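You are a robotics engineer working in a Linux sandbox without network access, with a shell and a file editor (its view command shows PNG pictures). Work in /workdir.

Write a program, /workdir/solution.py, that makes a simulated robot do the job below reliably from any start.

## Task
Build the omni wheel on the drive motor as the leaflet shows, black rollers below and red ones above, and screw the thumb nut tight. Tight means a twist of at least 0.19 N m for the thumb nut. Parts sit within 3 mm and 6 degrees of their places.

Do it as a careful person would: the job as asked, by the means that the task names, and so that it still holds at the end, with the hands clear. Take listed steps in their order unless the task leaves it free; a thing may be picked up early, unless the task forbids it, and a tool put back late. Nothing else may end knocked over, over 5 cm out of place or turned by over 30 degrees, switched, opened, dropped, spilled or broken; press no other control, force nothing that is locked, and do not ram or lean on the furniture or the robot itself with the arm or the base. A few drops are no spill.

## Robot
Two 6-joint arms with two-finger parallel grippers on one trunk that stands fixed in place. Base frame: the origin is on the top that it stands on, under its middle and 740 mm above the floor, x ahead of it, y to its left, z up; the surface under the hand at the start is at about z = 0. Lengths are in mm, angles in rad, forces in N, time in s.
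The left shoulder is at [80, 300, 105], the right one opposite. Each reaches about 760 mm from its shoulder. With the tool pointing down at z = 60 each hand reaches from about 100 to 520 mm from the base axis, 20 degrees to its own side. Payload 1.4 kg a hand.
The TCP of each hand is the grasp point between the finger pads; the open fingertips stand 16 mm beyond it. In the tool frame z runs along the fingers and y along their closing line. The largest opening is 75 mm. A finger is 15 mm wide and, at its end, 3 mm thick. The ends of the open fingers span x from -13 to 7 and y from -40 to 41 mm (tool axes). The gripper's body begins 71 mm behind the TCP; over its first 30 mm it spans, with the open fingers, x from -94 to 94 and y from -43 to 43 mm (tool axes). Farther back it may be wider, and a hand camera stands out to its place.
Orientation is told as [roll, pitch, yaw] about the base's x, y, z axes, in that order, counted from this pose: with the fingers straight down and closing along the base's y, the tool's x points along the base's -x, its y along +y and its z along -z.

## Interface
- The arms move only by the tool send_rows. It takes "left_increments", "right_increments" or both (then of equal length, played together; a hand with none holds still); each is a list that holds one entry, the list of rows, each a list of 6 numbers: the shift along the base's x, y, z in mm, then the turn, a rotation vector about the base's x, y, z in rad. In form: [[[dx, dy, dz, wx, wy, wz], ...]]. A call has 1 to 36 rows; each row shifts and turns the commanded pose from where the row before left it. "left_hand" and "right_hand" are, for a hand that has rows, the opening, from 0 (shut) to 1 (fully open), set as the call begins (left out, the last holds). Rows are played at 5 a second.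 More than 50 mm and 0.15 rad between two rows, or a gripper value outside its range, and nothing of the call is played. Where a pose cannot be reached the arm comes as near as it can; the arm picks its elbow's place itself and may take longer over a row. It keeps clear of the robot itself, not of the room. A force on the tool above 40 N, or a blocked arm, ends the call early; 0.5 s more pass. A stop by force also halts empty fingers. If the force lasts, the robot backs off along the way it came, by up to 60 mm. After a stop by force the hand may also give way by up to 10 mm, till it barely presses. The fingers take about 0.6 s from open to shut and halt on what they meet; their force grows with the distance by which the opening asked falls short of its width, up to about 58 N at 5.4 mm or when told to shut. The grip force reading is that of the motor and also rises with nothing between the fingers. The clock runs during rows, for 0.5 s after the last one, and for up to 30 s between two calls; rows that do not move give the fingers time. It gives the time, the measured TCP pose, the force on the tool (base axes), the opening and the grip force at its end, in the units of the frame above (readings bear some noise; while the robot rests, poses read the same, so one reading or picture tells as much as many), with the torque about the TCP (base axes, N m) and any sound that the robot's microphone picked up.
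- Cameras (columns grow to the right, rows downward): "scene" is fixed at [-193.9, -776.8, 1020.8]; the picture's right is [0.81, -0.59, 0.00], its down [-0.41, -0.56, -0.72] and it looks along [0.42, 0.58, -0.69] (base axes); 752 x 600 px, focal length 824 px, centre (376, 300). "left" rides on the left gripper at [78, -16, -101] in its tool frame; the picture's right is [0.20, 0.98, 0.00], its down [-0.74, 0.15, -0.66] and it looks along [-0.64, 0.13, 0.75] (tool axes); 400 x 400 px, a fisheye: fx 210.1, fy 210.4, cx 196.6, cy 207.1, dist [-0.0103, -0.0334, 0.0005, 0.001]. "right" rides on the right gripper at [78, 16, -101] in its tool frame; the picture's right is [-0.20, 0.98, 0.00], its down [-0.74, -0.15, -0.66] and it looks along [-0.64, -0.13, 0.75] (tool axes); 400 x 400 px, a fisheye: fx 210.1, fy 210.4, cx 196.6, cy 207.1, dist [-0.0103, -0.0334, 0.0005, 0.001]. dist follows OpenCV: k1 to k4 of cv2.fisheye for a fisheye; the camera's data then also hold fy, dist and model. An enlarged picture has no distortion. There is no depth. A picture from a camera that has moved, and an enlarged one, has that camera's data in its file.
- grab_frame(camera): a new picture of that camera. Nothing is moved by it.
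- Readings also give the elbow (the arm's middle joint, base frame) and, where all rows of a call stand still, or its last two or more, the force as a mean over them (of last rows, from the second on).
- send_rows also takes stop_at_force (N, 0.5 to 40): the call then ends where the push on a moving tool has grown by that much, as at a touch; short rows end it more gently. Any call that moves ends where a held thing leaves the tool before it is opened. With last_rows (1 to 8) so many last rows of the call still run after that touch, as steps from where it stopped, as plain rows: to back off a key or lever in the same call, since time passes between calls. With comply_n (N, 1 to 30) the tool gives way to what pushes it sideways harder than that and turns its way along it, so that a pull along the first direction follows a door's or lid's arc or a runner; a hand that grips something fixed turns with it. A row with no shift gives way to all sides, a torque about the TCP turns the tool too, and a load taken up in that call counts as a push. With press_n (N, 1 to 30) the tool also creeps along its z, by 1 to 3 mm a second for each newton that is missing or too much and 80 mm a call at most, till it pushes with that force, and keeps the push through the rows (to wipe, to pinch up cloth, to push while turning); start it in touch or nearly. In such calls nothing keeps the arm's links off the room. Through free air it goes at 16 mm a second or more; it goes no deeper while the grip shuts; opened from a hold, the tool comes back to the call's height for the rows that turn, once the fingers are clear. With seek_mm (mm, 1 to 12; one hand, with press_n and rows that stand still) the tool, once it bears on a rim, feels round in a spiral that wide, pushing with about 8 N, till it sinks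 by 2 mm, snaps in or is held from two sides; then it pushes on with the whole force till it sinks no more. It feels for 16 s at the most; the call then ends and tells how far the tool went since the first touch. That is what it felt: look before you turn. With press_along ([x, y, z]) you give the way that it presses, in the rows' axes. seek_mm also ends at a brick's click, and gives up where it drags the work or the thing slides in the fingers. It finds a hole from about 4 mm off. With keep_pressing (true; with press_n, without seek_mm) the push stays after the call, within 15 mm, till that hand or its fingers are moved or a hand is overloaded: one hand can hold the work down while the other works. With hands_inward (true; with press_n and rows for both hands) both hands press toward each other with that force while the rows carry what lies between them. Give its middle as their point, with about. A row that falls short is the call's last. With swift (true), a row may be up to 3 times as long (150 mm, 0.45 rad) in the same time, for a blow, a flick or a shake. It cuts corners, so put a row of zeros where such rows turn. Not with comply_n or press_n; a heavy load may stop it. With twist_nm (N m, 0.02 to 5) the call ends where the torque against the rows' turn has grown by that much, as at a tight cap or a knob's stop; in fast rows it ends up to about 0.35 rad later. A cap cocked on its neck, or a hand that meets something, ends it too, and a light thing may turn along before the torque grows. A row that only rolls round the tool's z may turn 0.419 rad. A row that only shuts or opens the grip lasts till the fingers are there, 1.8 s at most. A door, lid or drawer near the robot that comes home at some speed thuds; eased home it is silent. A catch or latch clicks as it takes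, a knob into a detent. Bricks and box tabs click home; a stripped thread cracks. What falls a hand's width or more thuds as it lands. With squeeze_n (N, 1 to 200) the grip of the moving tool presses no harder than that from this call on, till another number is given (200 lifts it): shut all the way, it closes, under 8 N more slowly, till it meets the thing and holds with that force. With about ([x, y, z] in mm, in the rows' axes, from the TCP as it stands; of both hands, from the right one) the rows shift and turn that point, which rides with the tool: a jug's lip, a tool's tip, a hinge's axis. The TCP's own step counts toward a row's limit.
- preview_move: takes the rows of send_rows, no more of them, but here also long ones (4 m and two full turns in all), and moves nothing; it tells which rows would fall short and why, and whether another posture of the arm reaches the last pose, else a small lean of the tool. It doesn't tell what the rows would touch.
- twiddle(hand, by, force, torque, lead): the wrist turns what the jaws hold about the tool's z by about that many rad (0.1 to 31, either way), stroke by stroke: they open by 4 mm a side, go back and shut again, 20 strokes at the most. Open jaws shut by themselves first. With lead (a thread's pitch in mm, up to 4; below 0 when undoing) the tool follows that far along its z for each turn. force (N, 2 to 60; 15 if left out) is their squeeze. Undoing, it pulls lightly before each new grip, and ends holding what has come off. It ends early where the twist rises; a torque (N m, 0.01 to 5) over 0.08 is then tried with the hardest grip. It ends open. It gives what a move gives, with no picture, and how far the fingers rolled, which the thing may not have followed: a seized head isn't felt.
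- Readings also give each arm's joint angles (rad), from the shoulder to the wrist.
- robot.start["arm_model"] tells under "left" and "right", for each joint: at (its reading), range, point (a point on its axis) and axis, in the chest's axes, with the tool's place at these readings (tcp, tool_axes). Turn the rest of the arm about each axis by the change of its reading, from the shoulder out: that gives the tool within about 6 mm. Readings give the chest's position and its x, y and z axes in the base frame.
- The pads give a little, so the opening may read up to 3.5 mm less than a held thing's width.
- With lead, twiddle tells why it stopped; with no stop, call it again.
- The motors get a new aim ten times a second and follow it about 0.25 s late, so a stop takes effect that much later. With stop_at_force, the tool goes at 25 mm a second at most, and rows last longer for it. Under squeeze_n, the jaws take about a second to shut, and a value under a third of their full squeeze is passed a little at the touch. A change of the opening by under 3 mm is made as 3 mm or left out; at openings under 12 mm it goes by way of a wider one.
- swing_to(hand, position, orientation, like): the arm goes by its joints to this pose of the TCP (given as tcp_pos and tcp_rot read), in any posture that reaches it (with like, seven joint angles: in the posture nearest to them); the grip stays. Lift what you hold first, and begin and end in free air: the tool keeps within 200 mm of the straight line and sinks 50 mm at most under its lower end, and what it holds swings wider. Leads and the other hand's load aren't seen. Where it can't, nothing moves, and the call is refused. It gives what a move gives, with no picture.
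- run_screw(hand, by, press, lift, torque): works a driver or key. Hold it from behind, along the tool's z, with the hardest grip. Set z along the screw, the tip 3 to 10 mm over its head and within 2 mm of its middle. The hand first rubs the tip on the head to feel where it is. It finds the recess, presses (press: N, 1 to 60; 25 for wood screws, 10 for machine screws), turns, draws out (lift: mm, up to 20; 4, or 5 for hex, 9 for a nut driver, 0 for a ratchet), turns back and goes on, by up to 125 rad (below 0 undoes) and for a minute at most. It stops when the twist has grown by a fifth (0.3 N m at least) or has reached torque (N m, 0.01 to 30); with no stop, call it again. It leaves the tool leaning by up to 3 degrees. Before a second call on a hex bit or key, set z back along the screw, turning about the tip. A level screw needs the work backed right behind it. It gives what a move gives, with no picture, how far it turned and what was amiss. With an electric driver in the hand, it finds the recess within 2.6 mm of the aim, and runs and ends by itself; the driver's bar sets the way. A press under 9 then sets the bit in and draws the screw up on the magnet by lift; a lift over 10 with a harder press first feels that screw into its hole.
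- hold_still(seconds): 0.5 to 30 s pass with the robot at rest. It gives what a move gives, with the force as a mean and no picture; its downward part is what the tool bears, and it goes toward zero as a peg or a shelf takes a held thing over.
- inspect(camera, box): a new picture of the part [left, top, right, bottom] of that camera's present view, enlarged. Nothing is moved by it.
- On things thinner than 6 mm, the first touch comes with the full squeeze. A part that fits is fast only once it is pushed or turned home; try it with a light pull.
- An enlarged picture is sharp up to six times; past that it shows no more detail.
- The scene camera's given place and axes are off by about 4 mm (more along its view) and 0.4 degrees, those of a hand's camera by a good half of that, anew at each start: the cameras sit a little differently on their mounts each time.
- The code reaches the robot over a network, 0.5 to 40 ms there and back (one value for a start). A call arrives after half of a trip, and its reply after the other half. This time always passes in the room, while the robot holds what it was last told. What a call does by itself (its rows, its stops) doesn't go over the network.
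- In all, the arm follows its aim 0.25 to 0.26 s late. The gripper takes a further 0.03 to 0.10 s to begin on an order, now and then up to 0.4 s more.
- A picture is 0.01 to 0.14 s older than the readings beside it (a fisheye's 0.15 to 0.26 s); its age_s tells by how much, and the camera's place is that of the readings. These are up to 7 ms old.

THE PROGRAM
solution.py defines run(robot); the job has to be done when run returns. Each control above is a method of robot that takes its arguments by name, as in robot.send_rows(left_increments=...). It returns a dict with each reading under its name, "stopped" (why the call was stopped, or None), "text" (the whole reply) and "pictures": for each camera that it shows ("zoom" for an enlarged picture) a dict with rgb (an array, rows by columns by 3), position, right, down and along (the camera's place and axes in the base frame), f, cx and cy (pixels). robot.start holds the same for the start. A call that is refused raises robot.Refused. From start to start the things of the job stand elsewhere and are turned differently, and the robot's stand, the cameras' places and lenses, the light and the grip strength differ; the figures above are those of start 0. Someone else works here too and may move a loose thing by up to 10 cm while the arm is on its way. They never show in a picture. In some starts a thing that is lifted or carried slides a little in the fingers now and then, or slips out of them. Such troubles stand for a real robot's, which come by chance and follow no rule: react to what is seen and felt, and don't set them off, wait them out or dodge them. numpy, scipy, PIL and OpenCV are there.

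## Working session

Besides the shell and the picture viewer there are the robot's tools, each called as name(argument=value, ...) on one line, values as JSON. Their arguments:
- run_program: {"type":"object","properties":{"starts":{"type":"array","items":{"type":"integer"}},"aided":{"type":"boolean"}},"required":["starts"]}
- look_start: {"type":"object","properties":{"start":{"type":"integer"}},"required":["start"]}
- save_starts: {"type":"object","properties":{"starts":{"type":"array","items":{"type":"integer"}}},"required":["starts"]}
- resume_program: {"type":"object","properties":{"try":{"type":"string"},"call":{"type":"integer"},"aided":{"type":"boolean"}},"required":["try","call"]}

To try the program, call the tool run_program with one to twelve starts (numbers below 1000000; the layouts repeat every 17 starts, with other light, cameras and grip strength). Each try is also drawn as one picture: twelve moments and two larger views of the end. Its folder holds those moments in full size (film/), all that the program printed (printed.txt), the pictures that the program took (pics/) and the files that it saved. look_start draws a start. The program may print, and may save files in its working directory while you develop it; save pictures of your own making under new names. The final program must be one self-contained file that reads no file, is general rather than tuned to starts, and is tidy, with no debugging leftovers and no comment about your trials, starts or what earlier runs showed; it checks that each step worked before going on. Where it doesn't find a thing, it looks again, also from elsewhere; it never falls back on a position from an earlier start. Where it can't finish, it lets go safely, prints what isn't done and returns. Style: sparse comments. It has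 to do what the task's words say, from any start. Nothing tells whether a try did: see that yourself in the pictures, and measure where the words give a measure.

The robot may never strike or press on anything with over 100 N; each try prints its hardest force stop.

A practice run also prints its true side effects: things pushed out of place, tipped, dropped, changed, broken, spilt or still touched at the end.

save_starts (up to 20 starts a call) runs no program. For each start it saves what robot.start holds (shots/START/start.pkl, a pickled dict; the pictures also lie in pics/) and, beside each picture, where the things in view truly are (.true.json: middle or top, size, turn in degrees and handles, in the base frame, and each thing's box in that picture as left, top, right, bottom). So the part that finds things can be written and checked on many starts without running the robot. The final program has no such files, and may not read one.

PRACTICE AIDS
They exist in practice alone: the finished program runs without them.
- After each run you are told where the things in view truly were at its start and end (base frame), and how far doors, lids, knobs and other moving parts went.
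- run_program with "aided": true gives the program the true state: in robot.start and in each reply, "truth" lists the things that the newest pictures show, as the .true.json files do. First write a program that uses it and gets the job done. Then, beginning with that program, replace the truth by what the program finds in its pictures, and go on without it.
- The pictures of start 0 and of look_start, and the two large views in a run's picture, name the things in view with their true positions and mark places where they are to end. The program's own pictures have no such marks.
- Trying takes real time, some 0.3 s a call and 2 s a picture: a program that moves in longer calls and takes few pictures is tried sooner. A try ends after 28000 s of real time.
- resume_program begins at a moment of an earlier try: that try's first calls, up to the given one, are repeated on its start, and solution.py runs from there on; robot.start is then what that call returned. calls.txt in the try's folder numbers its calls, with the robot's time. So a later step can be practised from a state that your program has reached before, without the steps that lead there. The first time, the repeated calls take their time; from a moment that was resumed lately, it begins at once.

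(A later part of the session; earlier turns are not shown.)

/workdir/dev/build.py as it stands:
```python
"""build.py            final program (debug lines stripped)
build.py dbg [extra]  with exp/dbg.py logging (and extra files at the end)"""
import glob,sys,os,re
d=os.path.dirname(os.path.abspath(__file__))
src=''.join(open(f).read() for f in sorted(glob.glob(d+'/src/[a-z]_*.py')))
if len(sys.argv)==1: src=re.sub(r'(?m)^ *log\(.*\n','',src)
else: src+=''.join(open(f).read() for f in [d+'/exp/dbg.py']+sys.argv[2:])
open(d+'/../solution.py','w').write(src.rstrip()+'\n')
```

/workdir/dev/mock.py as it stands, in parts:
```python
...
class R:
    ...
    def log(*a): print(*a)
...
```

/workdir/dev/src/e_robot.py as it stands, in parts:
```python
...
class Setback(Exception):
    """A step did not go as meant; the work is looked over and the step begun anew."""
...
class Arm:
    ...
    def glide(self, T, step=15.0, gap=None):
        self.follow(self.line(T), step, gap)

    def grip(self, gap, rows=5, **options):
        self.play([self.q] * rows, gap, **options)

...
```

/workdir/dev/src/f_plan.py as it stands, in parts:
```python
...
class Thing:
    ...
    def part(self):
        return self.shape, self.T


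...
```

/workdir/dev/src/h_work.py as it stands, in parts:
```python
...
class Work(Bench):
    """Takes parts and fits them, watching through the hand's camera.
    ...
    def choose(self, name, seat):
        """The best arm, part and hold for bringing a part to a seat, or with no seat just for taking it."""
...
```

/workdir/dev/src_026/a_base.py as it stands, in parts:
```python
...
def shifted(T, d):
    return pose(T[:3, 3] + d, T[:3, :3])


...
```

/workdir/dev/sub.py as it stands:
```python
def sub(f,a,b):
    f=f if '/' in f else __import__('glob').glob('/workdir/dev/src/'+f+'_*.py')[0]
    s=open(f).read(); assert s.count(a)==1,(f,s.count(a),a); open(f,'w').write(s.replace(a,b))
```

```bash
cd /workdir/dev; cat > ed.py <<'EOF'
from sub import sub
sub('h','''            plan = max((self.choose(name, seat) for seat in places), key=lambda p: p.cost)
            plan = plan if plan.arm else self.choose(name, None)
''','''            plans = [plan for plan in (self.choose(name, seat) for seat in places) if plan.arm]
            plan = max(plans, key=lambda p: p.cost) if plans else self.choose(name, None)
''')
EOF
python3 ed.py; cat > exp/f1.py <<'EOF'


# fault injection: drops after the lift, and a false "does not sit" followed by a setback
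_F={}
_take0=Work.take
def _take(self,plan):
    if not _F:
        r=np.random.default_rng(int(self.scene.lens.rgb.sum())%100000)
        _F.update(n=0,drop={int(r.choice([1,2,3,4])),int(r.choice([0,5,10,11])),int(r.choice([6,7,8,9]))},loose={int(r.choice([0,5,10,11])),int(r.choice([1,4,6,9]))},r=r)
        log('INJECT',_F['drop'],_F['loose'])
    _take0(self,plan)
    k=len(self.wheel)-1
    if k in _F['drop']:
        _F['drop'].remove(k); arm=self.arm
        d=_F['r'].normal(0,8,3)*[1,1,0]; log('INJECT drop',plan.thing.name,d)
        arm.glide(shifted(arm.T,d)); arm.grip(60,4); arm.gap=0; arm.load=None
        raise Setback('injected drop')
Work.take=_take
_sits0=Work.sits
def _sits(self,loose):
    k=len(self.wheel)-1
    if k in _F['loose']:
        _F['loose'].remove(k); self.loose=loose; log('INJECT loose',loose.part.name)
        raise Setback('injected loose')
    return _sits0(self,loose)
Work.sits=_sits
EOF
python3 build.py dbg exp/f1.py; cat mock.py | head -60
```

```text
# control-flow check with a perfect robot and perfect sight:  python3 mock.py START [skip]
import sys,glob,os
exec(open('lib.py').read().replace("os.path.dirname(os.path.abspath(__file__))","'/workdir/dev'"))
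exec(open('src/z_main.py').read())
s=int(sys.argv[1]); W=[None]; NZ=[136.]; CALLS=collections.Counter()
class R:
    class Refused(Exception): pass
    def __init__(r):
        r.start=startof(s); r.now=dict(r.start); r.aim={}
    def show(r,side,T):
        r.now[side+'_tcp_pos']=T[:3,3].tolist(); r.now[side+'_tcp_rot']=Rotation.from_matrix(T[:3,:3]@DOWN).as_euler('xyz').tolist()
        r.now['stopped']=None; r.now['text']=''; return dict(r.now)
    def send_rows(r,**k):
        CALLS['rows']+=1
        side='left' if 'left_increments' in k else 'right'; arm=W[0].arms[side=='right']
        T=r.aim.get(side,arm.reading(r.start)); rows=k[side+'_increments'][0]; assert 1<=len(rows)<=36
        CALLS['t']+=.2*len(rows)+.5
        for x in rows:
            assert norm(x[:3])<=50 and norm(x[3:])<=.15; T=nudged(T,np.array(x))
        r.aim[side]=T
        if side+'_hand' in k:
            g=75*k[side+'_hand']; r.now[side+'_finger_gap']=g or WIDTH[W[0].due() or 'nut']
        r.now[side+'_ft_torque']=[0,0,.5 if NZ[0]<128 and r.now[side+'_finger_gap']<40 else .1]
        return r.show(side,arm.chain.forward(arm.chain.solve(T)+SAG))
    def swing_to(r,hand,position,orientation,like):
        CALLS['swing']+=1; r.aim[hand]=W[0].arms[hand=='right'].T; return r.show(hand,r.aim[hand])
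def whole(self): CALLS['pic']+=1; return self.lens
Camera.whole=whole; Camera.zoom=lambda self,P,m=0: whole(self)
def fit(views,parts,T,prior=None,*a):
    if prior is not None and prior[1] is ON_SHAFT:
        NZ[0]=max(NZ[0]-.5,127.5); T=shifted(T,(NZ[0]-T[2,3])*UP)
    return Fit(T,.9,300)
def lock_on(view,name,starts,*a): return Fit(starts[0],.9,300)
hunt=lambda *a,**k: []
def begin(self):
    W[0]=self; L=layout(s)
    for a in self.arms: a.follow([a.aloft(-25,320)])
    for n,T in L:
        if n=='motor': self.motor=T
        elif n in SHAPES: self.things.append(Thing(n,T))
    if not self.named('rack'): self.things.append(Thing('rack',rackof(L)))
    if not self.named('leaflet'): self.things.append(Thing('leaflet',pose([2000,0,0])))
    if len(sys.argv)>2:
        while self.due()!=sys.argv[2]:
            n=self.due(); self.wheel.append(Thing(n,self.free_seats(n)[0])); self.things.remove(self.named(n)[0])
Bench.begin=begin; Bench.survey=lambda self: None
if os.environ.get('V'):
    def log(*a): print(*a)
run(R()); print(s,dict(CALLS))
```

run_program(starts=[168,163,139,140,135,136,142,143,148,149,103,104])

```text
start 168: the program ran to its end; ended at 1361 s after 982 calls; force stops 0; side effects: none; picture: runs/027_start168/film.png
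truly, at the start (base frame, mm): drive motor middle [456.0, -13.0, 72.0], turned 49.0 degrees; white star plate middle [143.0, 29.0, 6.0], turned -11.0 degrees; blue star plate middle [420.0, 429.0, 23.0], turned 174.0 degrees; yellow star plate middle [452.0, 205.0, 18.0], turned -81.0 degrees; black roller middle [392.0, -170.0, 22.0], turned -97.0 degrees; black roller middle [431.0, -266.0, 22.0], turned -97.0 degrees; black roller middle [492.0, -182.0, 22.0], turned -97.0 degrees; black roller middle [531.0, -278.0, 22.0], turned -97.0 degrees; red roller middle [382.0, -260.0, 22.0], turned -97.0 degrees; red roller middle [442.0, -176.0, 22.0], turned -97.0 degrees; red roller middle [481.0, -272.0, 22.0], turned -97.0 degrees; red roller middle [541.0, -188.0, 22.0], turned -97.0 degrees; thumb nut middle [278.0, 35.0, 8.0], turned -143.0 degrees; round block middle [310.0, 240.0, 7.0], turned -90.0 degrees; round block middle [452.0, 205.0, 7.0], turned -81.0 degrees; roller rack middle [462.0, -224.0, 13.0], turned -97.0 degrees
truly, at the end (base frame, mm): drive motor middle [456.0, -13.0, 72.0], turned 49.0 degrees; white star plate middle [457.0, -13.0, 86.0], turned 49.0 degrees; blue star plate middle [456.0, -13.0, 106.0], turned 139.0 degrees; yellow star plate middle [456.0, -13.0, 124.0], turned -41.0 degrees; black roller middle [487.0, 21.0, 89.0], turned -41.0 degrees; black roller middle [491.0, -44.0, 89.0], turned 49.0 degrees; black roller middle [422.0, 16.0, 89.0], turned -131.0 degrees; black roller middle [426.0, -47.0, 89.0], turned -41.0 degrees; red roller middle [502.0, -10.0, 117.0], turned 94.0 degrees; red roller middle [454.0, 33.0, 117.0], turned -177.0 degrees; red roller middle [410.0, -16.0, 117.0], turned -87.0 degrees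; red roller middle [459.0, -59.0, 117.0], turned -176.0 degrees; thumb nut middle [456.0, -13.0, 135.0], turned -65.0 degrees; round block middle [366.0, 427.0, 7.0], turned -99.0 degrees; round block middle [310.0, 240.0, 7.0], turned -90.0 degrees; roller rack middle [469.0, -260.0, 13.0], turned -90.0 degrees
Setback: the white lies elsewhere
Setback: the black is out of sight
Setback: the motor is not where it was
Setback: injected drop
Setback: the blue lies elsewhere
Setback: injected drop
Setback: injected loose
Setback: injected drop
Setback: the motor lies elsewhere
Setback: injected loose
The wheel is built and the nut is tight.

start 163: the program ran to its end; ended at 2146 s after 1206 calls; force stops 0; side effects: none; picture: runs/027_start163/film.png
truly, at the start (base frame, mm): drive motor middle [481.0, 47.0, 72.0], turned 103.0 degrees; white star plate middle [413.0, -182.0, 6.0], turned -49.0 degrees; blue star plate middle [694.0, 124.0, 14.0], turned 43.0 degrees; yellow star plate middle [666.0, -149.0, 18.0], turned -172.0 degrees; black roller middle [231.0, -28.0, 22.0], turned -166.0 degrees; black roller middle [155.0, -99.0, 22.0], turned -166.0 degrees; black roller middle [255.0, -125.0, 22.0], turned -166.0 degrees; black roller middle [180.0, -196.0, 22.0], turned -166.0 degrees; red roller middle [143.0, -50.0, 22.0], turned -166.0 degrees; red roller middle [243.0, -77.0, 22.0], turned -166.0 degrees; red roller middle [167.0, -147.0, 22.0], turned -166.0 degrees; red roller middle [267.0, -174.0, 22.0], turned -166.0 degrees; thumb nut middle [536.0, -201.0, 8.0], turned -72.0 degrees; wheel leaflet middle [439.0, -389.0, 133.0], turned 179.0 degrees; roller rack middle [205.0, -112.0, 13.0], turned -166.0 degrees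; round block middle [666.0, -149.0, 7.0], turned -172.0 degrees
truly, at the end (base frame, mm): drive motor middle [481.0, 47.0, 72.0], turned 103.0 degrees; white star plate middle [481.0, 47.0, 86.0], turned 13.0 degrees; blue star plate middle [481.0, 47.0, 106.0], turned 12.0 degrees; yellow star plate middle [666.0, -149.0, 18.0], turned -172.0 degrees; black roller middle [470.0, 92.0, 89.0], turned 12.0 degrees; black roller middle [525.0, 57.0, 89.0], turned 103.0 degrees; black roller middle [491.0, 3.0, 89.0], turned -167.0 degrees; black roller middle [436.0, 37.0, 89.0], turned 103.0 degrees; red roller middle [143.0, -50.0, 22.0], turned -166.0 degrees; red roller middle [243.0, -77.0, 22.0], turned -166.0 degrees; red roller middle [167.0, -147.0, 22.0], turned -166.0 degrees; red roller middle [267.0, -174.0, 22.0], turned -166.0 degrees; thumb nut middle [536.0, -201.0, 8.0], turned -72.0 degrees; wheel leaflet middle [444.0, -399.0, 133.0], turned -179.0 degrees; roller rack middle [205.0, -112.0, 13.0], turned -166.0 degrees
Setback: injected drop
Setback: injected loose
Setback: injected loose
Setback: injected drop
Setback: the hand does not get to the black
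Setback: the hand does not get to the black
Setback: the hand does not get to the black
Setback: the hand does not get to the black
Setback: the motor is not where it was
Setback: the motor is not where it was
Setback: the motor is not where it was
Setback: the motor is not where it was
Setback: the motor is not where it was
Setback: the motor is not where it was
Setback: the motor is not where it was
Setback: the motor is not where it was
Setback: the motor is not where it was
Setback: the motor is not where it was
Not done: the nut is not tight; parts not fitted: 1 blue, 4 red, 1 yellow, 1 nut

start 139: the program ran to its end; ended at 1402 s after 915 calls; force stops 0; side effects: none; picture: runs/027_start139/film.png
truly, at the start (base frame, mm): drive motor middle [304.0, -117.0, 72.0], turned 18.0 degrees; white star plate middle [299.0, 98.0, 15.0], turned 91.0 degrees; blue star plate middle [344.0, 333.0, 21.0], turned 33.0 degrees; yellow star plate middle [445.0, 77.0, 18.0], turned -97.0 degrees; black roller middle [173.0, -302.0, 22.0], turned -74.0 degrees; black roller middle [246.0, -374.0, 22.0], turned -74.0 degrees; black roller middle [269.0, -274.0, 22.0], turned -74.0 degrees; black roller middle [342.0, -346.0, 22.0], turned -74.0 degrees; red roller middle [198.0, -388.0, 22.0], turned -74.0 degrees; red roller middle [221.0, -288.0, 22.0], turned -74.0 degrees; red roller middle [294.0, -360.0, 22.0], turned -74.0 degrees; red roller middle [317.0, -260.0, 22.0], turned -74.0 degrees; thumb nut middle [550.0, -341.0, 8.0], turned -131.0 degrees; round block middle [402.0, 281.0, 7.0], turned -104.0 degrees; roller rack middle [258.0, -324.0, 13.0], turned -74.0 degrees; round block middle [330.0, 145.0, 7.0], turned -94.0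 degrees
truly, at the end (base frame, mm): drive motor middle [304.0, -117.0, 72.0], turned 18.0 degrees; white star plate middle [304.0, -117.0, 86.0], turned 18.0 degrees; blue star plate middle [303.0, -117.0, 106.0], turned -72.0 degrees; yellow star plate middle [303.0, -117.0, 124.0], turned -72.0 degrees; black roller middle [318.0, -160.0, 89.0], turned -162.0 degrees; black roller middle [289.0, -73.0, 89.0], turned 18.0 degrees; black roller middle [260.0, -131.0, 89.0], turned -72.0 degrees; black roller middle [348.0, -102.0, 89.0], turned -72.0 degrees; red roller middle [262.0, -96.0, 117.0], turned 63.0 degrees; red roller middle [282.0, -157.0, 117.0], turned -27.0 degrees; red roller middle [324.0, -76.0, 117.0], turned -27.0 degrees; red roller middle [344.0, -138.0, 117.0], turned 63.0 degrees; thumb nut middle [304.0, -117.0, 135.0], turned -27.0 degrees; roller rack middle [256.0, -325.0, 13.0], turned -74.0 degrees; round block middle [402.0, 281.0, 7.0], turned -104.0 degrees; round block middle [330.0, 145.0, 7.0], turned -94.0 degrees
Setback: the black lies too near the arm for this hold
Setback: the black lies too near the arm for this hold
Setback: injected drop
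Setback: the black needs another hold
Setback: injected drop
Setback: injected loose
Setback: injected drop
Setback: injected loose
Setback: the motor is not where it was
Setback: the motor is not where it was
Setback: the nut lies elsewhere
The wheel is built and the nut is tight.

start 140: the program ran to its end; ended at 1596 s after 1267 calls; force stops 0; side effects: none; picture: runs/027_start140/film.png
truly, at the start (base frame, mm): drive motor middle [318.0, 1.0, 72.0], turned 115.0 degrees; white star plate middle [183.0, -111.0, 6.0], turned 69.0 degrees; blue star plate middle [-150.0, 103.0, 24.0], turned 131.0 degrees; yellow star plate middle [173.0, 175.0, 18.0], turned -59.0 degrees; black roller middle [332.0, -287.0, 22.0], turned -20.0 degrees; black roller middle [434.0, -270.0, 22.0], turned -20.0 degrees; black roller middle [366.0, -193.0, 22.0], turned -20.0 degrees; black roller middle [468.0, -176.0, 22.0], turned -20.0 degrees; red roller middle [417.0, -317.0, 22.0], turned -20.0 degrees; red roller middle [349.0, -240.0, 22.0], turned -20.0 degrees; red roller middle [451.0, -223.0, 22.0], turned -20.0 degrees; red roller middle [383.0, -146.0, 22.0], turned -20.0 degrees; thumb nut middle [471.0, -55.0, 8.0], turned 11.0 degrees; wheel leaflet middle [404.0, 284.0, 133.0], turned -44.0 degrees; roller rack middle [400.0, -231.0, 13.0], turned -20.0 degrees; round block middle [173.0, 175.0, 7.0], turned -59.0 degrees
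truly, at the end (base frame, mm): drive motor middle [318.0, 1.0, 72.0], turned 115.0 degrees; white star plate middle [318.0, 1.0, 86.0], turned 25.0 degrees; blue star plate middle [318.0, 1.0, 106.0], turned -155.0 degrees; yellow star plate middle [173.0, 175.0, 18.0], turned -59.0 degrees; black roller middle [337.0, -41.0, 89.0], turned 25.0 degrees; black roller middle [276.0, -19.0, 89.0], turned 115.0 degrees; red roller middle [361.0, -15.0, 117.0], turned 70.0 degrees; red roller middle [378.0, -150.0, 27.0], turned -21.0 degrees; thumb nut middle [471.0, -55.0, 8.0], turned 11.0 degrees; wheel leaflet middle [404.0, 284.0, 133.0], turned -44.0 degrees; round block middle [173.0, 175.0, 7.0], turned -59.0 degrees; roller rack middle [400.0, -233.0, 13.0], turned -20.0 degrees; round block middle [49.0, 106.0, 7.0], turned -45.0 degrees
Setback: the motor lies elsewhere
Setback: injected loose
Setback: injected drop
Setback: the blue lies elsewhere
Setback: injected drop
Setback: the motor lies elsewhere
Setback: injected drop
Setback: no red part is in sight and in reach
Setback: no red part is in sight and in reach
Setback: no red part is in sight and in reach
Setback: no red part is in sight and in reach
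Setback: no red part is in sight and in reach
Setback: no red part is in sight and in reach
Setback: no red part is in sight and in reach
Setback: no red part is in sight and in reach
Setback: no red part is in sight and in reach
Not done: the nut is not tight; parts not fitted: 1 red, 1 yellow, 1 nut

start 135: the program ran to its end; ended at 1788 s after 1003 calls; force stops 0; side effects: none; picture: runs/027_start135/film.png
truly, at the start (base frame, mm): drive motor middle [348.0, 52.0, 72.0], turned 153.0 degrees; white star plate middle [186.0, 137.0, 6.0], turned -90.0 degrees; blue star plate middle [205.0, 422.0, 23.0], turned -33.0 degrees; yellow star plate middle [442.0, 227.0, 18.0], turned -83.0 degrees; black roller middle [280.0, -142.0, 22.0], turned -77.0 degrees; black roller middle [349.0, -218.0, 22.0], turned -77.0 degrees; black roller middle [378.0, -120.0, 22.0], turned -77.0 degrees; black roller middle [446.0, -196.0, 22.0], turned -77.0 degrees; red roller middle [300.0, -229.0, 22.0], turned -77.0 degrees; red roller middle [329.0, -131.0, 22.0], turned -77.0 degrees; red roller middle [398.0, -207.0, 22.0], turned -77.0 degrees; red roller middle [426.0, -108.0, 22.0], turned -77.0 degrees; thumb nut middle [577.0, -188.0, 8.0], turned -140.0 degrees; round block middle [442.0, 227.0, 7.0], turned -83.0 degrees; round block middle [310.0, 240.0, 7.0], turned -90.0 degrees; roller rack middle [364.0, -169.0, 13.0], turned -77.0 degrees
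truly, at the end (base frame, mm): drive motor middle [348.0, 52.0, 72.0], turned 153.0 degrees; white star plate middle [348.0, 52.0, 86.0], turned -117.0 degrees; blue star plate middle [348.0, 51.0, 106.0], turned 153.0 degrees; yellow star plate middle [348.0, 51.0, 124.0], turned -117.0 degrees; black roller middle [369.0, 93.0, 89.0], turned -27.0 degrees; black roller middle [307.0, 73.0, 89.0], turned 62.0 degrees; black roller middle [327.0, 11.0, 89.0], turned -27.0 degrees; black roller middle [388.0, 31.0, 89.0], turned 62.0 degrees; red roller middle [334.0, 95.0, 117.0], turned 18.0 degrees; red roller middle [392.0, 65.0, 117.0], turned -72.0 degrees; red roller middle [304.0, 38.0, 117.0], turned 107.0 degrees; red roller middle [361.0, 8.0, 117.0], turned -162.0 degrees; thumb nut middle [577.0, -188.0, 8.0], turned -140.0 degrees; round block middle [249.0, 387.0, 7.0], turned -99.0 degrees; round block middle [310.0, 240.0, 7.0], turned -90.0 degrees; roller rack middle [363.0, -169.0, 13.0], turned -77.0 degrees
Setback: injected drop
Setback: injected drop
Setback: injected loose
Setback: injected drop
Setback: injected loose
Setback: the motor is not where it was
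Setback: the motor is not where it was
Setback: the motor is not where it was
Setback: the motor is not where it was
Setback: the motor is not where it was
Setback: the motor is not where it was
Setback: the motor is not where it was
Setback: the motor is not where it was
Setback: the motor is not where it was
Not done: the nut is not tight; parts not fitted: 1 yellow, 1 nut

start 136: the program ran to its end; ended at 987 s after 912 calls; force stops 0; side effects: none; picture: runs/027_start136/film.png
truly, at the start (base frame, mm): drive motor middle [306.0, -49.0, 72.0], turned -79.0 degrees; white star plate middle [257.0, 181.0, 20.0], turned -108.0 degrees; blue star plate middle [344.0, 416.0, 14.0], turned -60.0 degrees; yellow star plate middle [432.0, 213.0, 18.0], turned -110.0 degrees; black roller middle [356.0, -203.0, 22.0], turned -117.0 degrees; black roller middle [359.0, -306.0, 22.0], turned -117.0 degrees; black roller middle [445.0, -249.0, 22.0], turned -117.0 degrees; black roller middle [448.0, -352.0, 22.0], turned -117.0 degrees; red roller middle [315.0, -283.0, 22.0], turned -117.0 degrees; red roller middle [400.0, -226.0, 22.0], turned -117.0 degrees; red roller middle [403.0, -329.0, 22.0], turned -117.0 degrees; red roller middle [489.0, -272.0, 22.0], turned -117.0 degrees; thumb nut middle [477.0, 35.0, 8.0], turned -148.0 degrees; roller rack middle [402.0, -278.0, 13.0], turned -117.0 degrees; round block middle [397.0, 352.0, 7.0], turned -115.0 degrees; round block middle [432.0, 213.0, 7.0], turned -110.0 degrees
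truly, at the end (base frame, mm): drive motor middle [306.0, -49.0, 72.0], turned -79.0 degrees; white star plate middle [306.0, -49.0, 86.0], turned -79.0 degrees; blue star plate middle [344.0, 416.0, 14.0], turned -60.0 degrees; yellow star plate middle [432.0, 213.0, 18.0], turned -110.0 degrees; black roller middle [298.0, -4.0, 89.0], turned -169.0 degrees; black roller middle [424.0, -293.0, 19.0], turned -136.0 degrees; black roller middle [314.0, -94.0, 89.0], turned -169.0 degrees; red roller middle [352.0, -277.0, 22.0], turned -118.0 degrees; red roller middle [438.0, -220.0, 22.0], turned -118.0 degrees; red roller middle [440.0, -324.0, 23.0], turned -118.0 degrees; red roller middle [527.0, -268.0, 22.0], turned -118.0 degrees; thumb nut middle [477.0, 35.0, 8.0], turned -148.0 degrees; round block middle [397.0, 352.0, 7.0], turned -115.0 degrees; round block middle [276.0, 195.0, 7.0], turned -117.0 degrees; roller rack middle [440.0, -271.0, 13.0], turned -118.0 degrees; round block middle [432.0, 213.0, 7.0], turned -110.0 degrees
Setback: the white lies elsewhere
Setback: injected drop
Setback: injected drop
Setback: the black is out of sight
Setback: the hand does not get to the black
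Setback: the hand does not get to the black
Setback: no black part is in sight and in reach
Setback: no black part is in sight and in reach
Setback: no black part is in sight and in reach
Setback: no black part is in sight and in reach
Setback: no black part is in sight and in reach
Setback: the black is out of sight
Setback: no black part is in sight and in reach
Not done: the nut is not tight; parts not fitted: 1 black, 1 blue, 4 red, 1 yellow, 1 nut

start 142: the program ran to its end; ended at 853 s after 836 calls; force stops 0; side effects: none; picture: runs/027_start142/film.png
truly, at the start (base frame, mm): drive motor middle [348.0, 47.0, 72.0], turned -4.0 degrees; white star plate middle [179.0, 155.0, 6.0], turned -174.0 degrees; blue star plate middle [454.0, 469.0, 14.0], turned -84.0 degrees; yellow star plate middle [433.0, 202.0, 18.0], turned -72.0 degrees; black roller middle [243.0, -96.0, 22.0], turned -93.0 degrees; black roller middle [288.0, -188.0, 22.0], turned -93.0 degrees; black roller middle [343.0, -101.0, 22.0], turned -93.0 degrees; black roller middle [388.0, -193.0, 22.0], turned -93.0 degrees; red roller middle [238.0, -186.0, 22.0], turned -93.0 degrees; red roller middle [293.0, -98.0, 22.0], turned -93.0 degrees; red roller middle [338.0, -191.0, 22.0], turned -93.0 degrees; red roller middle [393.0, -103.0, 22.0], turned -93.0 degrees; thumb nut middle [489.0, -21.0, 8.0], turned -109.0 degrees; round block middle [433.0, 202.0, 7.0], turned -72.0 degrees; round block middle [310.0, 240.0, 7.0], turned -90.0 degrees; round block middle [367.0, 417.0, 7.0], turned -73.0 degrees
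truly, at the end (base frame, mm): drive motor middle [348.0, 47.0, 72.0], turned -4.0 degrees; white star plate middle [348.0, 47.0, 86.0], turned -4.0 degrees; blue star plate middle [454.0, 469.0, 14.0], turned -84.0 degrees; yellow star plate middle [433.0, 202.0, 18.0], turned -72.0 degrees; black roller middle [394.0, 45.0, 89.0], turned -94.0 degrees; black roller middle [345.0, 1.0, 89.0], turned -4.0 degrees; black roller middle [351.0, 92.0, 89.0], turned 176.0 degrees; black roller middle [372.0, -177.0, 20.0], turned -74.0 degrees; red roller middle [296.0, -100.0, 22.0], turned -92.0 degrees; red roller middle [342.0, -192.0, 22.0], turned -91.0 degrees; red roller middle [396.0, -104.0, 22.0], turned -92.0 degrees; thumb nut middle [489.0, -21.0, 8.0], turned -109.0 degrees; round block middle [367.0, 417.0, 7.0], turned -73.0 degrees; round block middle [310.0, 240.0, 7.0], turned -90.0 degrees; roller rack middle [319.0, -145.0, 13.0], turned -92.0 degrees; round block middle [433.0, 202.0, 7.0], turned -72.0 degrees
Setback: the white lies elsewhere
Setback: injected loose
Setback: injected drop
Setback: the hand does not get to the black
Setback: no black part is in sight and in reach
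Setback: no black part is in sight and in reach
Setback: no black part is in sight and in reach
Setback: no black part is in sight and in reach
Setback: the hand does not get to the black
Setback: no black part is in sight and in reach
Setback: no black part is in sight and in reach
Setback: no black part is in sight and in reach
Setback: no black part is in sight and in reach
Not done: the nut is not tight; parts not fitted: 1 black, 1 blue, 4 red, 1 yellow, 1 nut

start 143: the program ran to its end; ended at 1711 s after 962 calls; force stops 0; side effects: none; picture: runs/027_start143/film.png
truly, at the start (base frame, mm): drive motor middle [322.0, 116.0, 72.0], turned 7.0 degrees; white star plate middle [399.0, 451.0, 6.0], turned 131.0 degrees; blue star plate middle [200.0, 374.0, 14.0], turned -81.0 degrees; yellow star plate middle [464.0, 264.0, 18.0], turned -93.0 degrees; black roller middle [310.0, -141.0, 22.0], turned -117.0 degrees; black roller middle [314.0, -244.0, 22.0], turned -117.0 degrees; black roller middle [400.0, -186.0, 22.0], turned -117.0 degrees; black roller middle [404.0, -289.0, 22.0], turned -117.0 degrees; red roller middle [270.0, -221.0, 22.0], turned -117.0 degrees; red roller middle [355.0, -163.0, 22.0], turned -117.0 degrees; red roller middle [359.0, -266.0, 22.0], turned -117.0 degrees; red roller middle [444.0, -208.0, 22.0], turned -117.0 degrees; thumb nut middle [467.0, 36.0, 8.0], turned -155.0 degrees; round block middle [464.0, 264.0, 7.0], turned -93.0 degrees; roller rack middle [357.0, -215.0, 13.0], turned -117.0 degrees; round block middle [300.0, 390.0, 7.0], turned -90.0 degrees
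truly, at the end (base frame, mm): drive motor middle [322.0, 116.0, 72.0], turned 7.0 degrees; white star plate middle [322.0, 116.0, 86.0], turned -173.0 degrees; blue star plate middle [321.0, 116.0, 106.0], turned -82.0 degrees; yellow star plate middle [464.0, 264.0, 18.0], turned -93.0 degrees; black roller middle [367.0, 122.0, 89.0], turned -83.0 degrees; black roller middle [316.0, 161.0, 89.0], turned 8.0 degrees; black roller middle [328.0, 70.0, 89.0], turned -172.0 degrees; black roller middle [277.0, 110.0, 89.0], turned -83.0 degrees; red roller middle [270.0, -221.0, 22.0], turned -117.0 degrees; red roller middle [355.0, -163.0, 22.0], turned -117.0 degrees; red roller middle [359.0, -266.0, 22.0], turned -117.0 degrees; red roller middle [444.0, -208.0, 22.0], turned -117.0 degrees; thumb nut middle [467.0, 36.0, 8.0], turned -155.0 degrees; round block middle [300.0, 390.0, 7.0], turned -90.0 degrees; round block middle [260.0, 240.0, 7.0], turned -90.0 degrees; roller rack middle [357.0, -215.0, 13.0], turned -117.0 degrees
Setback: the white lies elsewhere
Setback: injected drop
Setback: injected loose
Setback: the motor is not where it was
Setback: the motor is not where it was
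Setback: the motor is not where it was
Setback: the motor is not where it was
Setback: the motor is not where it was
Setback: the motor is not where it was
Setback: the motor is not where it was
Setback: the motor is not where it was
Setback: the motor is not where it was
Not done: the nut is not tight; parts not fitted: 1 blue, 4 red, 1 yellow, 1 nut

start 148: the program ran to its end; ended at 1126 s after 787 calls; force stops 0; side effects: none; picture: runs/027_start148/film.png
truly, at the start (base frame, mm): drive motor middle [346.0, -3.0, 72.0], turned 58.0 degrees; white star plate middle [330.0, 167.0, 19.0], turned -92.0 degrees; blue star plate middle [306.0, 385.0, 24.0], turned -6.0 degrees; yellow star plate middle [470.0, 249.0, 18.0], turned -97.0 degrees; black roller middle [316.0, -188.0, 22.0], turned -107.0 degrees; black roller middle [337.0, -289.0, 22.0], turned -107.0 degrees; black roller middle [411.0, -217.0, 22.0], turned -107.0 degrees; black roller middle [433.0, -318.0, 22.0], turned -107.0 degrees; red roller middle [290.0, -274.0, 22.0], turned -107.0 degrees; red roller middle [364.0, -203.0, 22.0], turned -107.0 degrees; red roller middle [385.0, -303.0, 22.0], turned -107.0 degrees; red roller middle [459.0, -232.0, 22.0], turned -107.0 degrees; thumb nut middle [497.0, 109.0, 8.0], turned 38.0 degrees; roller rack middle [375.0, -253.0, 13.0], turned -107.0 degrees; round block middle [470.0, 249.0, 7.0], turned -97.0 degrees; round block middle [341.0, 198.0, 7.0], turned -82.0 degrees
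truly, at the end (base frame, mm): drive motor middle [346.0, -3.0, 72.0], turned 58.0 degrees; white star plate middle [346.0, -3.0, 86.0], turned -123.0 degrees; blue star plate middle [346.0, -3.0, 106.0], turned -123.0 degrees; yellow star plate middle [346.0, -3.0, 124.0], turned 147.0 degrees; black roller middle [384.0, -28.0, 89.0], turned -123.0 degrees; black roller middle [308.0, 22.0, 89.0], turned -123.0 degrees; black roller middle [321.0, -41.0, 89.0], turned -33.0 degrees; black roller middle [371.0, 36.0, 89.0], turned 147.0 degrees; red roller middle [337.0, 43.0, 117.0], turned -168.0 degrees; red roller middle [355.0, -47.0, 117.0], turned -169.0 degrees; red roller middle [391.0, 6.0, 117.0], turned -79.0 degrees; red roller middle [301.0, -12.0, 117.0], turned -78.0 degrees; thumb nut middle [346.0, -3.0, 135.0], turned 116.0 degrees; round block middle [259.0, 367.0, 7.0], turned -124.0 degrees; roller rack middle [377.0, -254.0, 13.0], turned -107.0 degrees; round block middle [341.0, 197.0, 7.0], turned -82.0 degrees
Setback: injected drop
Setback: injected loose
Setback: injected loose
Setback: injected drop
Setback: injected drop
The wheel is built and the nut is tight.

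start 149: the program ran to its end; ended at 1854 s after 1024 calls; force stops 0; side effects: none; picture: runs/027_start149/film.png
truly, at the start (base frame, mm): drive motor middle [273.0, -50.0, 72.0], turned 90.0 degrees; white star plate middle [189.0, 310.0, 6.0], turned -174.0 degrees; blue star plate middle [455.0, 383.0, 23.0], turned -82.0 degrees; yellow star plate middle [368.0, 198.0, 18.0], turned -91.0 degrees; black roller middle [259.0, -200.0, 22.0], turned -111.0 degrees; black roller middle [274.0, -302.0, 22.0], turned -111.0 degrees; black roller middle [352.0, -236.0, 22.0], turned -111.0 degrees; black roller middle [367.0, -337.0, 22.0], turned -111.0 degrees; red roller middle [227.0, -284.0, 22.0], turned -111.0 degrees; red roller middle [306.0, -218.0, 22.0], turned -111.0 degrees; red roller middle [320.0, -320.0, 22.0], turned -111.0 degrees; red roller middle [399.0, -253.0, 22.0], turned -111.0 degrees; thumb nut middle [411.0, -108.0, 8.0], turned -144.0 degrees; round block middle [410.0, 343.0, 7.0], turned -79.0 degrees; round block middle [368.0, 198.0, 7.0], turned -91.0 degrees; roller rack middle [313.0, -269.0, 13.0], turned -111.0 degrees
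truly, at the end (base frame, mm): drive motor middle [273.0, -50.0, 72.0], turned 90.0 degrees; white star plate middle [273.0, -50.0, 86.0], turned -90.0 degrees; blue star plate middle [273.0, -50.0, 106.0], turned 180.0 degrees; yellow star plate middle [272.0, -50.0, 124.0], turned 179.0 degrees; black roller middle [272.0, -96.0, 89.0], turned 180.0 degrees; black roller middle [319.0, -51.0, 89.0], turned -90.0 degrees; black roller middle [272.0, -4.0, 89.0], turned 180.0 degrees; black roller middle [227.0, -50.0, 89.0], turned 89.0 degrees; red roller middle [240.0, -83.0, 117.0], turned -45.0 degrees; red roller middle [305.0, -83.0, 117.0], turned -135.0 degrees; red roller middle [305.0, -18.0, 117.0], turned 135.0 degrees; red roller middle [240.0, -18.0, 117.0], turned -135.0 degrees; thumb nut middle [411.0, -108.0, 8.0], turned -144.0 degrees; roller rack middle [316.0, -270.0, 13.0], turned -111.0 degrees; round block middle [410.0, 342.0, 7.0], turned -79.0 degrees; round block middle [260.0, 190.0, 7.0], turned -90.0 degrees
Setback: the white lies elsewhere
Setback: the white lies elsewhere
Setback: injected drop
Setback: the white lies too near the arm for this hold
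Setback: the hand does not get to the white
Setback: injected drop
Setback: injected drop
Setback: injected loose
Setback: the motor lies elsewhere
Setback: the motor lies elsewhere
Setback: injected loose
Setback: the motor is not where it was
Setback: the motor is not where it was
Setback: the motor is not where it was
Setback: the motor is not where it was
Setback: the motor is not where it was
Setback: the motor is not where it was
Setback: the motor is not where it was
Setback: the motor is not where it was
Setback: the motor is not where it was
Not done: the nut is not tight; parts not fitted: 1 yellow, 1 nut

start 103: the program ran to its end; ended at 911 s after 739 calls; force stops 1, the hardest at 40 N; side effects: none; picture: runs/027_start103/film.png
truly, at the start (base frame, mm): drive motor middle [309.0, 23.0, 72.0], turned 68.0 degrees; white star plate middle [156.0, 171.0, 6.0], turned 179.0 degrees; blue star plate middle [428.0, 455.0, 26.0], turned 125.0 degrees; yellow star plate middle [431.0, 244.0, 18.0], turned -90.0 degrees; black roller middle [251.0, -147.0, 22.0], turned -98.0 degrees; black roller middle [289.0, -243.0, 22.0], turned -98.0 degrees; black roller middle [350.0, -160.0, 22.0], turned -98.0 degrees; black roller middle [388.0, -256.0, 22.0], turned -98.0 degrees; red roller middle [239.0, -236.0, 22.0], turned -98.0 degrees; red roller middle [301.0, -153.0, 22.0], turned -98.0 degrees; red roller middle [338.0, -249.0, 22.0], turned -98.0 degrees; red roller middle [400.0, -166.0, 22.0], turned -98.0 degrees; thumb nut middle [459.0, 20.0, 8.0], turned 80.0 degrees; round block middle [431.0, 244.0, 7.0], turned -90.0 degrees; round block middle [310.0, 240.0, 7.0], turned -90.0 degrees; roller rack middle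 [320.0, -201.0, 13.0], turned -98.0 degrees
truly, at the end (base frame, mm): drive motor middle [309.0, 23.0, 72.0], turned 68.0 degrees; white star plate middle [309.0, 23.0, 86.0], turned 157.0 degrees; blue star plate middle [309.0, 23.0, 106.0], turned -23.0 degrees; yellow star plate middle [431.0, 244.0, 18.0], turned -90.0 degrees; black roller middle [327.0, 65.0, 89.0], turned -22.0 degrees; black roller middle [291.0, -19.0, 89.0], turned 157.0 degrees; black roller middle [351.0, 4.0, 89.0], turned -113.0 degrees; black roller middle [267.0, 40.0, 89.0], turned -113.0 degrees; red roller middle [326.0, -20.0, 117.0], turned -159.0 degrees; red roller middle [292.0, 65.0, 117.0], turned -159.0 degrees; red roller middle [319.0, -266.0, 19.0], turned -120.0 degrees; red roller middle [352.0, 39.0, 117.0], turned -69.0 degrees; thumb nut middle [459.0, 20.0, 8.0], turned 80.0 degrees; round block middle [310.0, 240.0, 7.0], turned -90.0 degrees; roller rack middle [322.0, -205.0, 13.0], turned -97.0 degrees; round block middle [468.0, 447.0, 7.0], turned -61.0 degrees
Setback: injected drop
Setback: injected loose
Setback: the blue lies elsewhere
Setback: injected drop
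Setback: the hand does not get to the red
Setback: the hand does not get to the red
Setback: stopped in row 3 (right hand): the force on the tool passed its limit at 40 N (the readings are from after the stop); th
Setback: the hand does not get to the red
Setback: the hand does not get to the red
Setback: the hand does not get to the red
Setback: the hand does not get to the red
Setback: the hand does not get to the red
Setback: the hand does not get to the red
Setback: the hand does not get to the red
Setback: the hand does not get to the red
Not done: the nut is not tight; parts not fitted: 1 red, 1 yellow, 1 nut

start 104: the program ran to its end; ended at 424 s after 374 calls; force stops 0; side effects: none; picture: runs/027_start104/film.png
truly, at the start (base frame, mm): drive motor middle [232.0, 80.0, 72.0], turned -13.0 degrees; white star plate middle [219.0, 259.0, 18.0], turned 18.0 degrees; blue star plate middle [225.0, 534.0, 14.0], turned -135.0 degrees; yellow star plate middle [375.0, 350.0, 18.0], turned -82.0 degrees; black roller middle [186.0, -119.0, 22.0], turned -86.0 degrees; black roller middle [243.0, -205.0, 22.0], turned -86.0 degrees; black roller middle [286.0, -111.0, 22.0], turned -86.0 degrees; black roller middle [343.0, -197.0, 22.0], turned -86.0 degrees; red roller middle [193.0, -209.0, 22.0], turned -86.0 degrees; red roller middle [236.0, -115.0, 22.0], turned -86.0 degrees; red roller middle [293.0, -201.0, 22.0], turned -86.0 degrees; red roller middle [336.0, -108.0, 22.0], turned -86.0 degrees; thumb nut middle [349.0, 90.0, 8.0], turned 15.0 degrees; round block middle [375.0, 350.0, 7.0], turned -82.0 degrees; round block middle [241.0, 291.0, 7.0], turned -87.0 degrees; roller rack middle [265.0, -158.0, 13.0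], turned -86.0 degrees
truly, at the end (base frame, mm): drive motor middle [232.0, 80.0, 72.0], turned -13.0 degrees; white star plate middle [200.0, 248.0, 15.0], turned 20.0 degrees; blue star plate middle [225.0, 534.0, 14.0], turned -135.0 degrees; yellow star plate middle [375.0, 350.0, 18.0], turned -82.0 degrees; black roller middle [186.0, -119.0, 22.0], turned -86.0 degrees; black roller middle [243.0, -205.0, 22.0], turned -86.0 degrees; black roller middle [286.0, -111.0, 22.0], turned -86.0 degrees; black roller middle [343.0, -197.0, 22.0], turned -86.0 degrees; red roller middle [193.0, -209.0, 22.0], turned -86.0 degrees; red roller middle [236.0, -115.0, 22.0], turned -86.0 degrees; red roller middle [293.0, -201.0, 22.0], turned -86.0 degrees; red roller middle [336.0, -108.0, 22.0], turned -86.0 degrees; thumb nut middle [349.0, 90.0, 8.0], turned 15.0 degrees; round block middle [241.0, 292.0, 7.0], turned -86.0 degrees; round block middle [310.0, 493.0, 7.0], turned -53.0 degrees; round block middle [375.0, 350.0, 7.0], turned -82.0 degrees
Setback: injected drop
Setback: the hand does not get to the white
Setback: the hand does not get to the white
Setback: the hand does not get to the white
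Setback: the hand does not get to the white
Setback: the hand does not get to the white
Setback: the hand does not get to the white
Setback: the hand does not get to the white
Setback: the hand does not get to the white
Setback: the hand does not get to the white
Not done: the nut is not tight; parts not fitted: 1 white, 4 black, 1 blue, 4 red, 1 yellow, 1 nut
```

```bash
cd /workdir
grep -n "INJECT\|SETBACK\|^PLAN\|^pick\|^spot\|^SURVEY" runs/027_start104/log.txt | cut -c1-200 | head -60
```

```text
56:SURVEY 5s motor [228.3  83.2] 166.44 ('leaflet', array([664.,  85.,   0.]), -87) ('rack', array([ 261., -154.,    0.]), 94) ('white', array([217., 263.,  13.]), 18) ('black', array([ 339., -194.,  
58:PLAN white 2.04 left pitch 20.00 [-4.2  0.  22.7] [ 0.  0. 80.]
59:INJECT {0, 9, 4} {1, 11}
63:spot white 0.73 651 [ 5.2 -1.9 -0.9  1.  -0.4 -1.3]
65:pick 20 [  6.2  -2.5 -36.2   0.9  -0.7  -1.9]
68:pick 0 [  0.2  -2.3 -19.5  -0.4  -0.2  -0.1]
71:pick 0 [ 1.1 -0.6  2.1 -0.1 -0.7 -0.4]
74:pick 0 [-1.9  1.  -0.7  0.7  0.7 -0.4]
77:pick 0 [-0.4  0.5 -0.5  0.5  0.3 -0.4]
82:INJECT drop white [-7.7 -0.  -0. ]
84:SETBACK injected drop
127:SURVEY 4s motor [228.3  83.2] 166.44 ('leaflet', array([664.,  85.,   0.]), -87) ('rack', array([ 261., -154.,    0.]), 94) ('white', array([199., 252.,  10.]), 20) ('black', array([ 339., -194., 
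129:PLAN white 7.49 right pitch 30.00 [-5.8  0.  23.4] [ 0.  0. 80.]
133:spot white 0.72 647 [ 14.5 -17.2  -3.   -2.7  -0.1   0.8]
135:pick 20 [ 16.8 -15.5 -41.7  -4.   -0.3   0.4]
141:pick 0 [ 1.1  6.8 -7.   2.2 -0.  -0.1]
148:pick 0 [ 0.9  2.8 -4.2  0.6 -0.4 -0.1]
155:pick 0 [ 0.4 -0.1 -5.2 -0.1 -0.4 -0. ]
162:pick 0 [ 0.4  0.1 -5.1 -0.  -0.4  0.1]
169:pick 0 [ 0.4  0.  -5.1 -0.1 -0.4  0. ]
176:SETBACK the hand does not get to the white
219:SURVEY 4s motor [228.3  83.2] 166.44 ('leaflet', array([664.,  85.,   0.]), -87) ('rack', array([ 261., -154.,    0.]), 94) ('white', array([199., 252.,  10.]), 20) ('black', array([ 339., -194., 
221:PLAN white 11.94 right pitch 30.00 [-5.8  0.  23.4] [ 0.  0. 80.]
225:spot white 0.73 645 [ 14.9 -17.6  -2.4  -2.8  -0.1   0.8]
227:pick 20 [ 16.9 -18.3 -24.2  -2.9  -0.1   0.8]
230:pick 0 [  0.3   4.5 -14.5   1.1  -0.   -0. ]
237:pick 0 [ -0.1   3.2 -10.4   0.7  -0.   -0. ]
244:pick 0 [ 0.1  5.  -7.1  1.1 -0.  -0. ]
251:pick 0 [ 0.1  4.9 -7.   1.1 -0.  -0. ]
258:pick 0 [ 0.1  4.9 -7.   1.1 -0.  -0. ]
265:SETBACK the hand does not get to the white
308:SURVEY 4s motor [228.3  83.2] 166.44 ('leaflet', array([664.,  85.,   0.]), -87) ('rack', array([ 261., -154.,    0.]), 94) ('white', array([199., 252.,  10.]), 20) ('black', array([ 339., -194., 
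310:PLAN white 10.97 right pitch 30.00 [-5.8  0.  23.4] [ 0.  0. 80.]
314:spot white 0.73 648 [ 13.8 -16.6  -2.1  -2.7  -0.2   0.9]
316:pick 20 [ 16.5 -14.  -32.6  -3.9   0.1   0.8]
319:pick 0 [  1.5   1.1 -16.4   0.2  -0.1  -0.2]
326:pick 0 [  1.1   1.  -16.2   0.1  -0.1  -0.1]
333:pick 0 [ 1.3  2.4 -9.7  0.5 -0.2 -0.2]
340:pick 0 [ 1.3  2.3 -9.6  0.5 -0.2 -0.2]
347:pick 0 [ 1.3  2.4 -9.6  0.5 -0.1 -0.2]
354:SETBACK the hand does not get to the white
397:SURVEY 3s motor [228.3  83.2] 166.44 ('leaflet', array([664.,  85.,   0.]), -87) ('rack', array([ 261., -154.,    0.]), 94) ('white', array([199., 252.,  10.]), 20) ('black', array([ 339., -194., 
399:PLAN white 12.00 right pitch 35.00 [-6.2  0.  23. ] [ 0.  0. 80.]
403:spot white 0.71 650 [ 14.3 -16.8  -2.3  -2.7  -0.1   0.8]
405:pick 20 [ 14.1 -17.2 -35.4  -2.3  -0.4   0.9]
408:pick 0 [  3.4  -0.2 -16.9   0.2  -0.   -0.2]
412:pick 0 [  3.3  -0.3 -16.6   0.2   0.   -0.3]
416:pick 0 [  3.3  -0.3 -16.6   0.2  -0.   -0.2]
420:pick 0 [  3.2  -0.4 -16.5   0.2  -0.   -0.3]
427:pick 0 [  3.2  -0.3 -16.5   0.1  -0.   -0.3]
431:SETBACK the hand does not get to the white
474:SURVEY 3s motor [228.3  83.2] 166.44 ('leaflet', array([664.,  85.,   0.]), -87) ('rack', array([ 261., -154.,    0.]), 94) ('white', array([199., 252.,  10.]), 20) ('black', array([ 339., -194., 
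476:PLAN white 12.27 right pitch 30.00 [-5.8  0.  23.4] [ 0.  0. 80.]
480:spot white 0.73 652 [ 14.3 -17.   -2.2  -2.6  -0.1   0.8]
482:pick 20 [ 14.7 -17.  -37.7  -3.9   0.1   0.7]
488:pick 0 [ 0.7  4.  -9.3  1.4 -0.  -0.4]
495:pick 0 [ 0.3  1.9 -4.8  0.4 -0.1 -0.2]
502:pick 0 [ 0.1  1.9 -4.7  0.4 -0.1 -0.2]
509:pick 0 [ 0.1  1.9 -4.7  0.4 -0.1 -0.1]
516:pick 0 [ 0.1  1.9 -4.6  0.4 -0.1 -0.1]
```

```bash
cd /workdir; grep -n "INJECT\|SETBACK\|^PLAN\|^pick\|^spot\|^search.* red\|SHORT" runs/027_start103/log.txt | sed -n '/INJECT drop red/,$p' | cut -c1-170 | head -70
```

```text
605:INJECT drop red [-10.3 -11.5  -0. ]
607:SETBACK injected drop
639:search scene red rough [ 312.5 -247.5] merit 0.88 153 at [ 313.6 -248.4   18.4] -> [ 313.6 -248.4   21. ] 56.94 0.51
649:PLAN red 1.98 left pitch 30.00 [-6.7  0.   7.7] [ 33.5  31.5 116.5]
653:spot rack 0.78 359 [15.1 -3.3 -2.5  2.2  0.4 -2.9]
655:pick 20 [ 15.6  -0.7 -34.4   2.6   0.3  -3.3]
658:pick 0 [ -3.3  -0.3 -24.8   0.7   0.4  -0.3]
661:pick 0 [ 2.3  0.1 -6.  -0.   0.   0.4]
667:pick 0 [ 2.3 -0.9  6.3 -0.9 -0.2  0.5]
673:pick 0 [ 1.9 -0.2  6.  -0.6  0.   0.8]
679:pick 0 [ 0.5 -0.2  5.6 -0.7  0.5  0.9]
685:SETBACK the hand does not get to the red
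717:search scene red rough [ 312.5 -247.5] merit 0.89 153 at [ 313.6 -248.4   18.5] -> [ 313.6 -248.4   21. ] 56.91 0.41
727:PLAN red 3.37 right pitch 25.00 [-6.   0.   8.2] [-33.5 -31.5 116.5]
731:spot rack 0.77 493 [ -1.3 -17.5  -5.5  -1.7   1.   -1.1]
733:pick 20 [ -0.4 -13.  -35.9  -1.    0.4  -0.7]
736:pick 0 [  1.4   1.1 -20.3  -0.   -0.1  -0.3]
739:pick 0 [-1.5  0.9  0.1 -0.2 -0.2  0.2]
742:pick 0 [-0.  -0.2  0.2 -0.5 -0.6  0.1]
750:spot motor 0.66 380 [  5.5 -16.7  -3.1   0.2  -0.9  -0.1]
797:PLAN red 1.13 right pitch 15.00 [-4.5  0.   9.1] [ 31.8 -33.3 116.5]
801:spot rack 0.81 317 [-0.3  1.9 -0.  -1.1  0.8  0.1]
803:pick 20 [ -1.4   4.2 -34.3  -0.7   1.1   0.6]
806:pick 0 [ -2.2   2.9 -21.5  -0.1   0.4   0.4]
809:pick 0 [ 0.9 -0.4  0.4  0.  -0.2 -0.3]
817:spot motor 0.66 355 [-6.1 -0.9 -1.9 -0.5  0.3  0.3]
857:PLAN red 0.20 right pitch 15.00 [-4.5  0.   9.1] [ 33.1  31.9 116.5]
861:spot rack 0.84 258 [ 0.1 -3.9  0.7 -1.5 -0.  -0.4]
863:pick 20 [  0.2  -2.  -38.1  -1.3   0.   -0.6]
866:pick 0 [  0.9   3.1 -16.4   0.1  -0.3   0.1]
869:pick 0 [ 0.6  1.3  0.4  0.  -0.3  0. ]
887:spot motor 0.63 353 [ 7.  -4.3 -1.4 -1.2 -1.7 -0.4]
929:PLAN red 6.28 right pitch 0.00 [-2.  0. 10.] [-31.8  33.3 116.5]
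933:spot red 0.80 104 [ -1.2 -16.4  -3.8  -0.1   0.5   0.1]
935:pick 20 [ -0.1 -15.4 -33.4  -0.9   0.7   0.2]
938:pick 0 [  1.9   0.6 -21.5  -0.5   0.1   0.5]
941:pick 0 [  2.1   0.3 -21.6   0.1   0.3   0.5]
944:pick 0 [  2.1   0.3 -21.5   0.1   0.3   0.4]
947:pick 0 [  2.    0.4 -21.3   0.1   0.3   0.5]
950:pick 0 [  2.    0.5 -21.3   0.2   0.2   0.4]
953:SETBACK the hand does not get to the red
985:search scene red rough [ 312.5 -247.5] merit 0.88 154 at [ 313.3 -248.4   18.4] -> [ 313.3 -248.4   21. ] 57.03 0.38
995:PLAN red 1.87 right pitch 10.00 [-3.7  0.   9.5] [-31.8  33.3 116.5]
999:spot red 0.85 107 [  2.  -15.8  -4.1  -0.6   0.3  -0.3]
1001:pick 20 [  2.  -15.4 -34.3  -1.3   0.5  -0.9]
1004:pick 0 [  0.5   0.1 -20.4   0.1   0.2  -0.5]
1005:SETBACK stopped in row 3 (right hand): the force on the tool passed its limit at 40 N (the readings are from after the stop); the commanded pose is now the measured 
1037:search scene red rough [360.   -7.5] merit 0.00 0 at [360.   -7.5  21. ] -> [360.   -7.5  21. ] 30.00 0.00
1040:search scene red rough [325.   82.5] merit 0.50 123 at [322.2  83.   20.8] -> [322.2  83.   21. ] 22.16 0.40
1043:search scene red rough [ 312.5 -250. ] merit 0.88 153 at [ 313.3 -249.    19.2] -> [ 313.3 -249.    21. ] 57.23 0.64
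1053:PLAN red 3.79 right pitch 0.00 [-2.  0. 10.] [-31.8  33.3 116.5]
1057:spot red 0.80 105 [  2.9 -17.6  -3.9   0.1  -1.4  -0.2]
1059:pick 20 [  1.8 -17.4 -33.8  -1.2   0.8  -0.6]
1062:pick 0 [  0.3   0.  -21.    0.1   0.1  -0.4]
1065:pick 0 [  1.    0.4 -13.7   0.1   0.4   0.6]
1068:pick 0 [  1.2  -0.1 -13.7   0.1   0.4   0.5]
1071:pick 0 [  1.1  -0.  -13.7   0.1   0.4   0.3]
1074:pick 0 [  1.1   0.  -13.7   0.1   0.4   0.3]
1077:SETBACK the hand does not get to the red
1109:search scene red rough [360.   -7.5] merit 0.00 0 at [360.   -7.5  21. ] -> [360.   -7.5  21. ] 30.00 0.00
1112:search scene red rough [325.   82.5] merit 0.49 122 at [322.1  83.   20.9] -> [322.1  83.   21. ] 22.18 0.31
1115:search scene red rough [ 312.5 -250. ] merit 0.88 154 at [ 313.5 -249.2   18.7] -> [ 313.5 -249.2   21. ] 57.20 0.56
1125:PLAN red 5.22 right pitch 10.00 [-0.2  0.  10.2] [-31.8  33.3 116.5]
1129:spot red 0.92 90 [  2.2 -18.6  -1.8   3.8  -2.9   0.6]
1131:pick 20 [ -0.5 -18.3 -34.1  -1.9   1.   -0.7]
1134:pick 0 [  0.7   0.6 -21.4  -0.3   0.2  -0.4]
1137:pick 0 [ 0.3  2.1 -9.4  0.6  0.8  0.1]
1140:pick 0 [ 0.4  2.2 -9.6  0.6  0.8  0.1]
1143:pick 0 [ 0.2  1.9 -9.3  0.7  0.6 -0. ]
1146:pick 0 [ 0.3  1.9 -9.2  0.7  0.7  0.1]
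```

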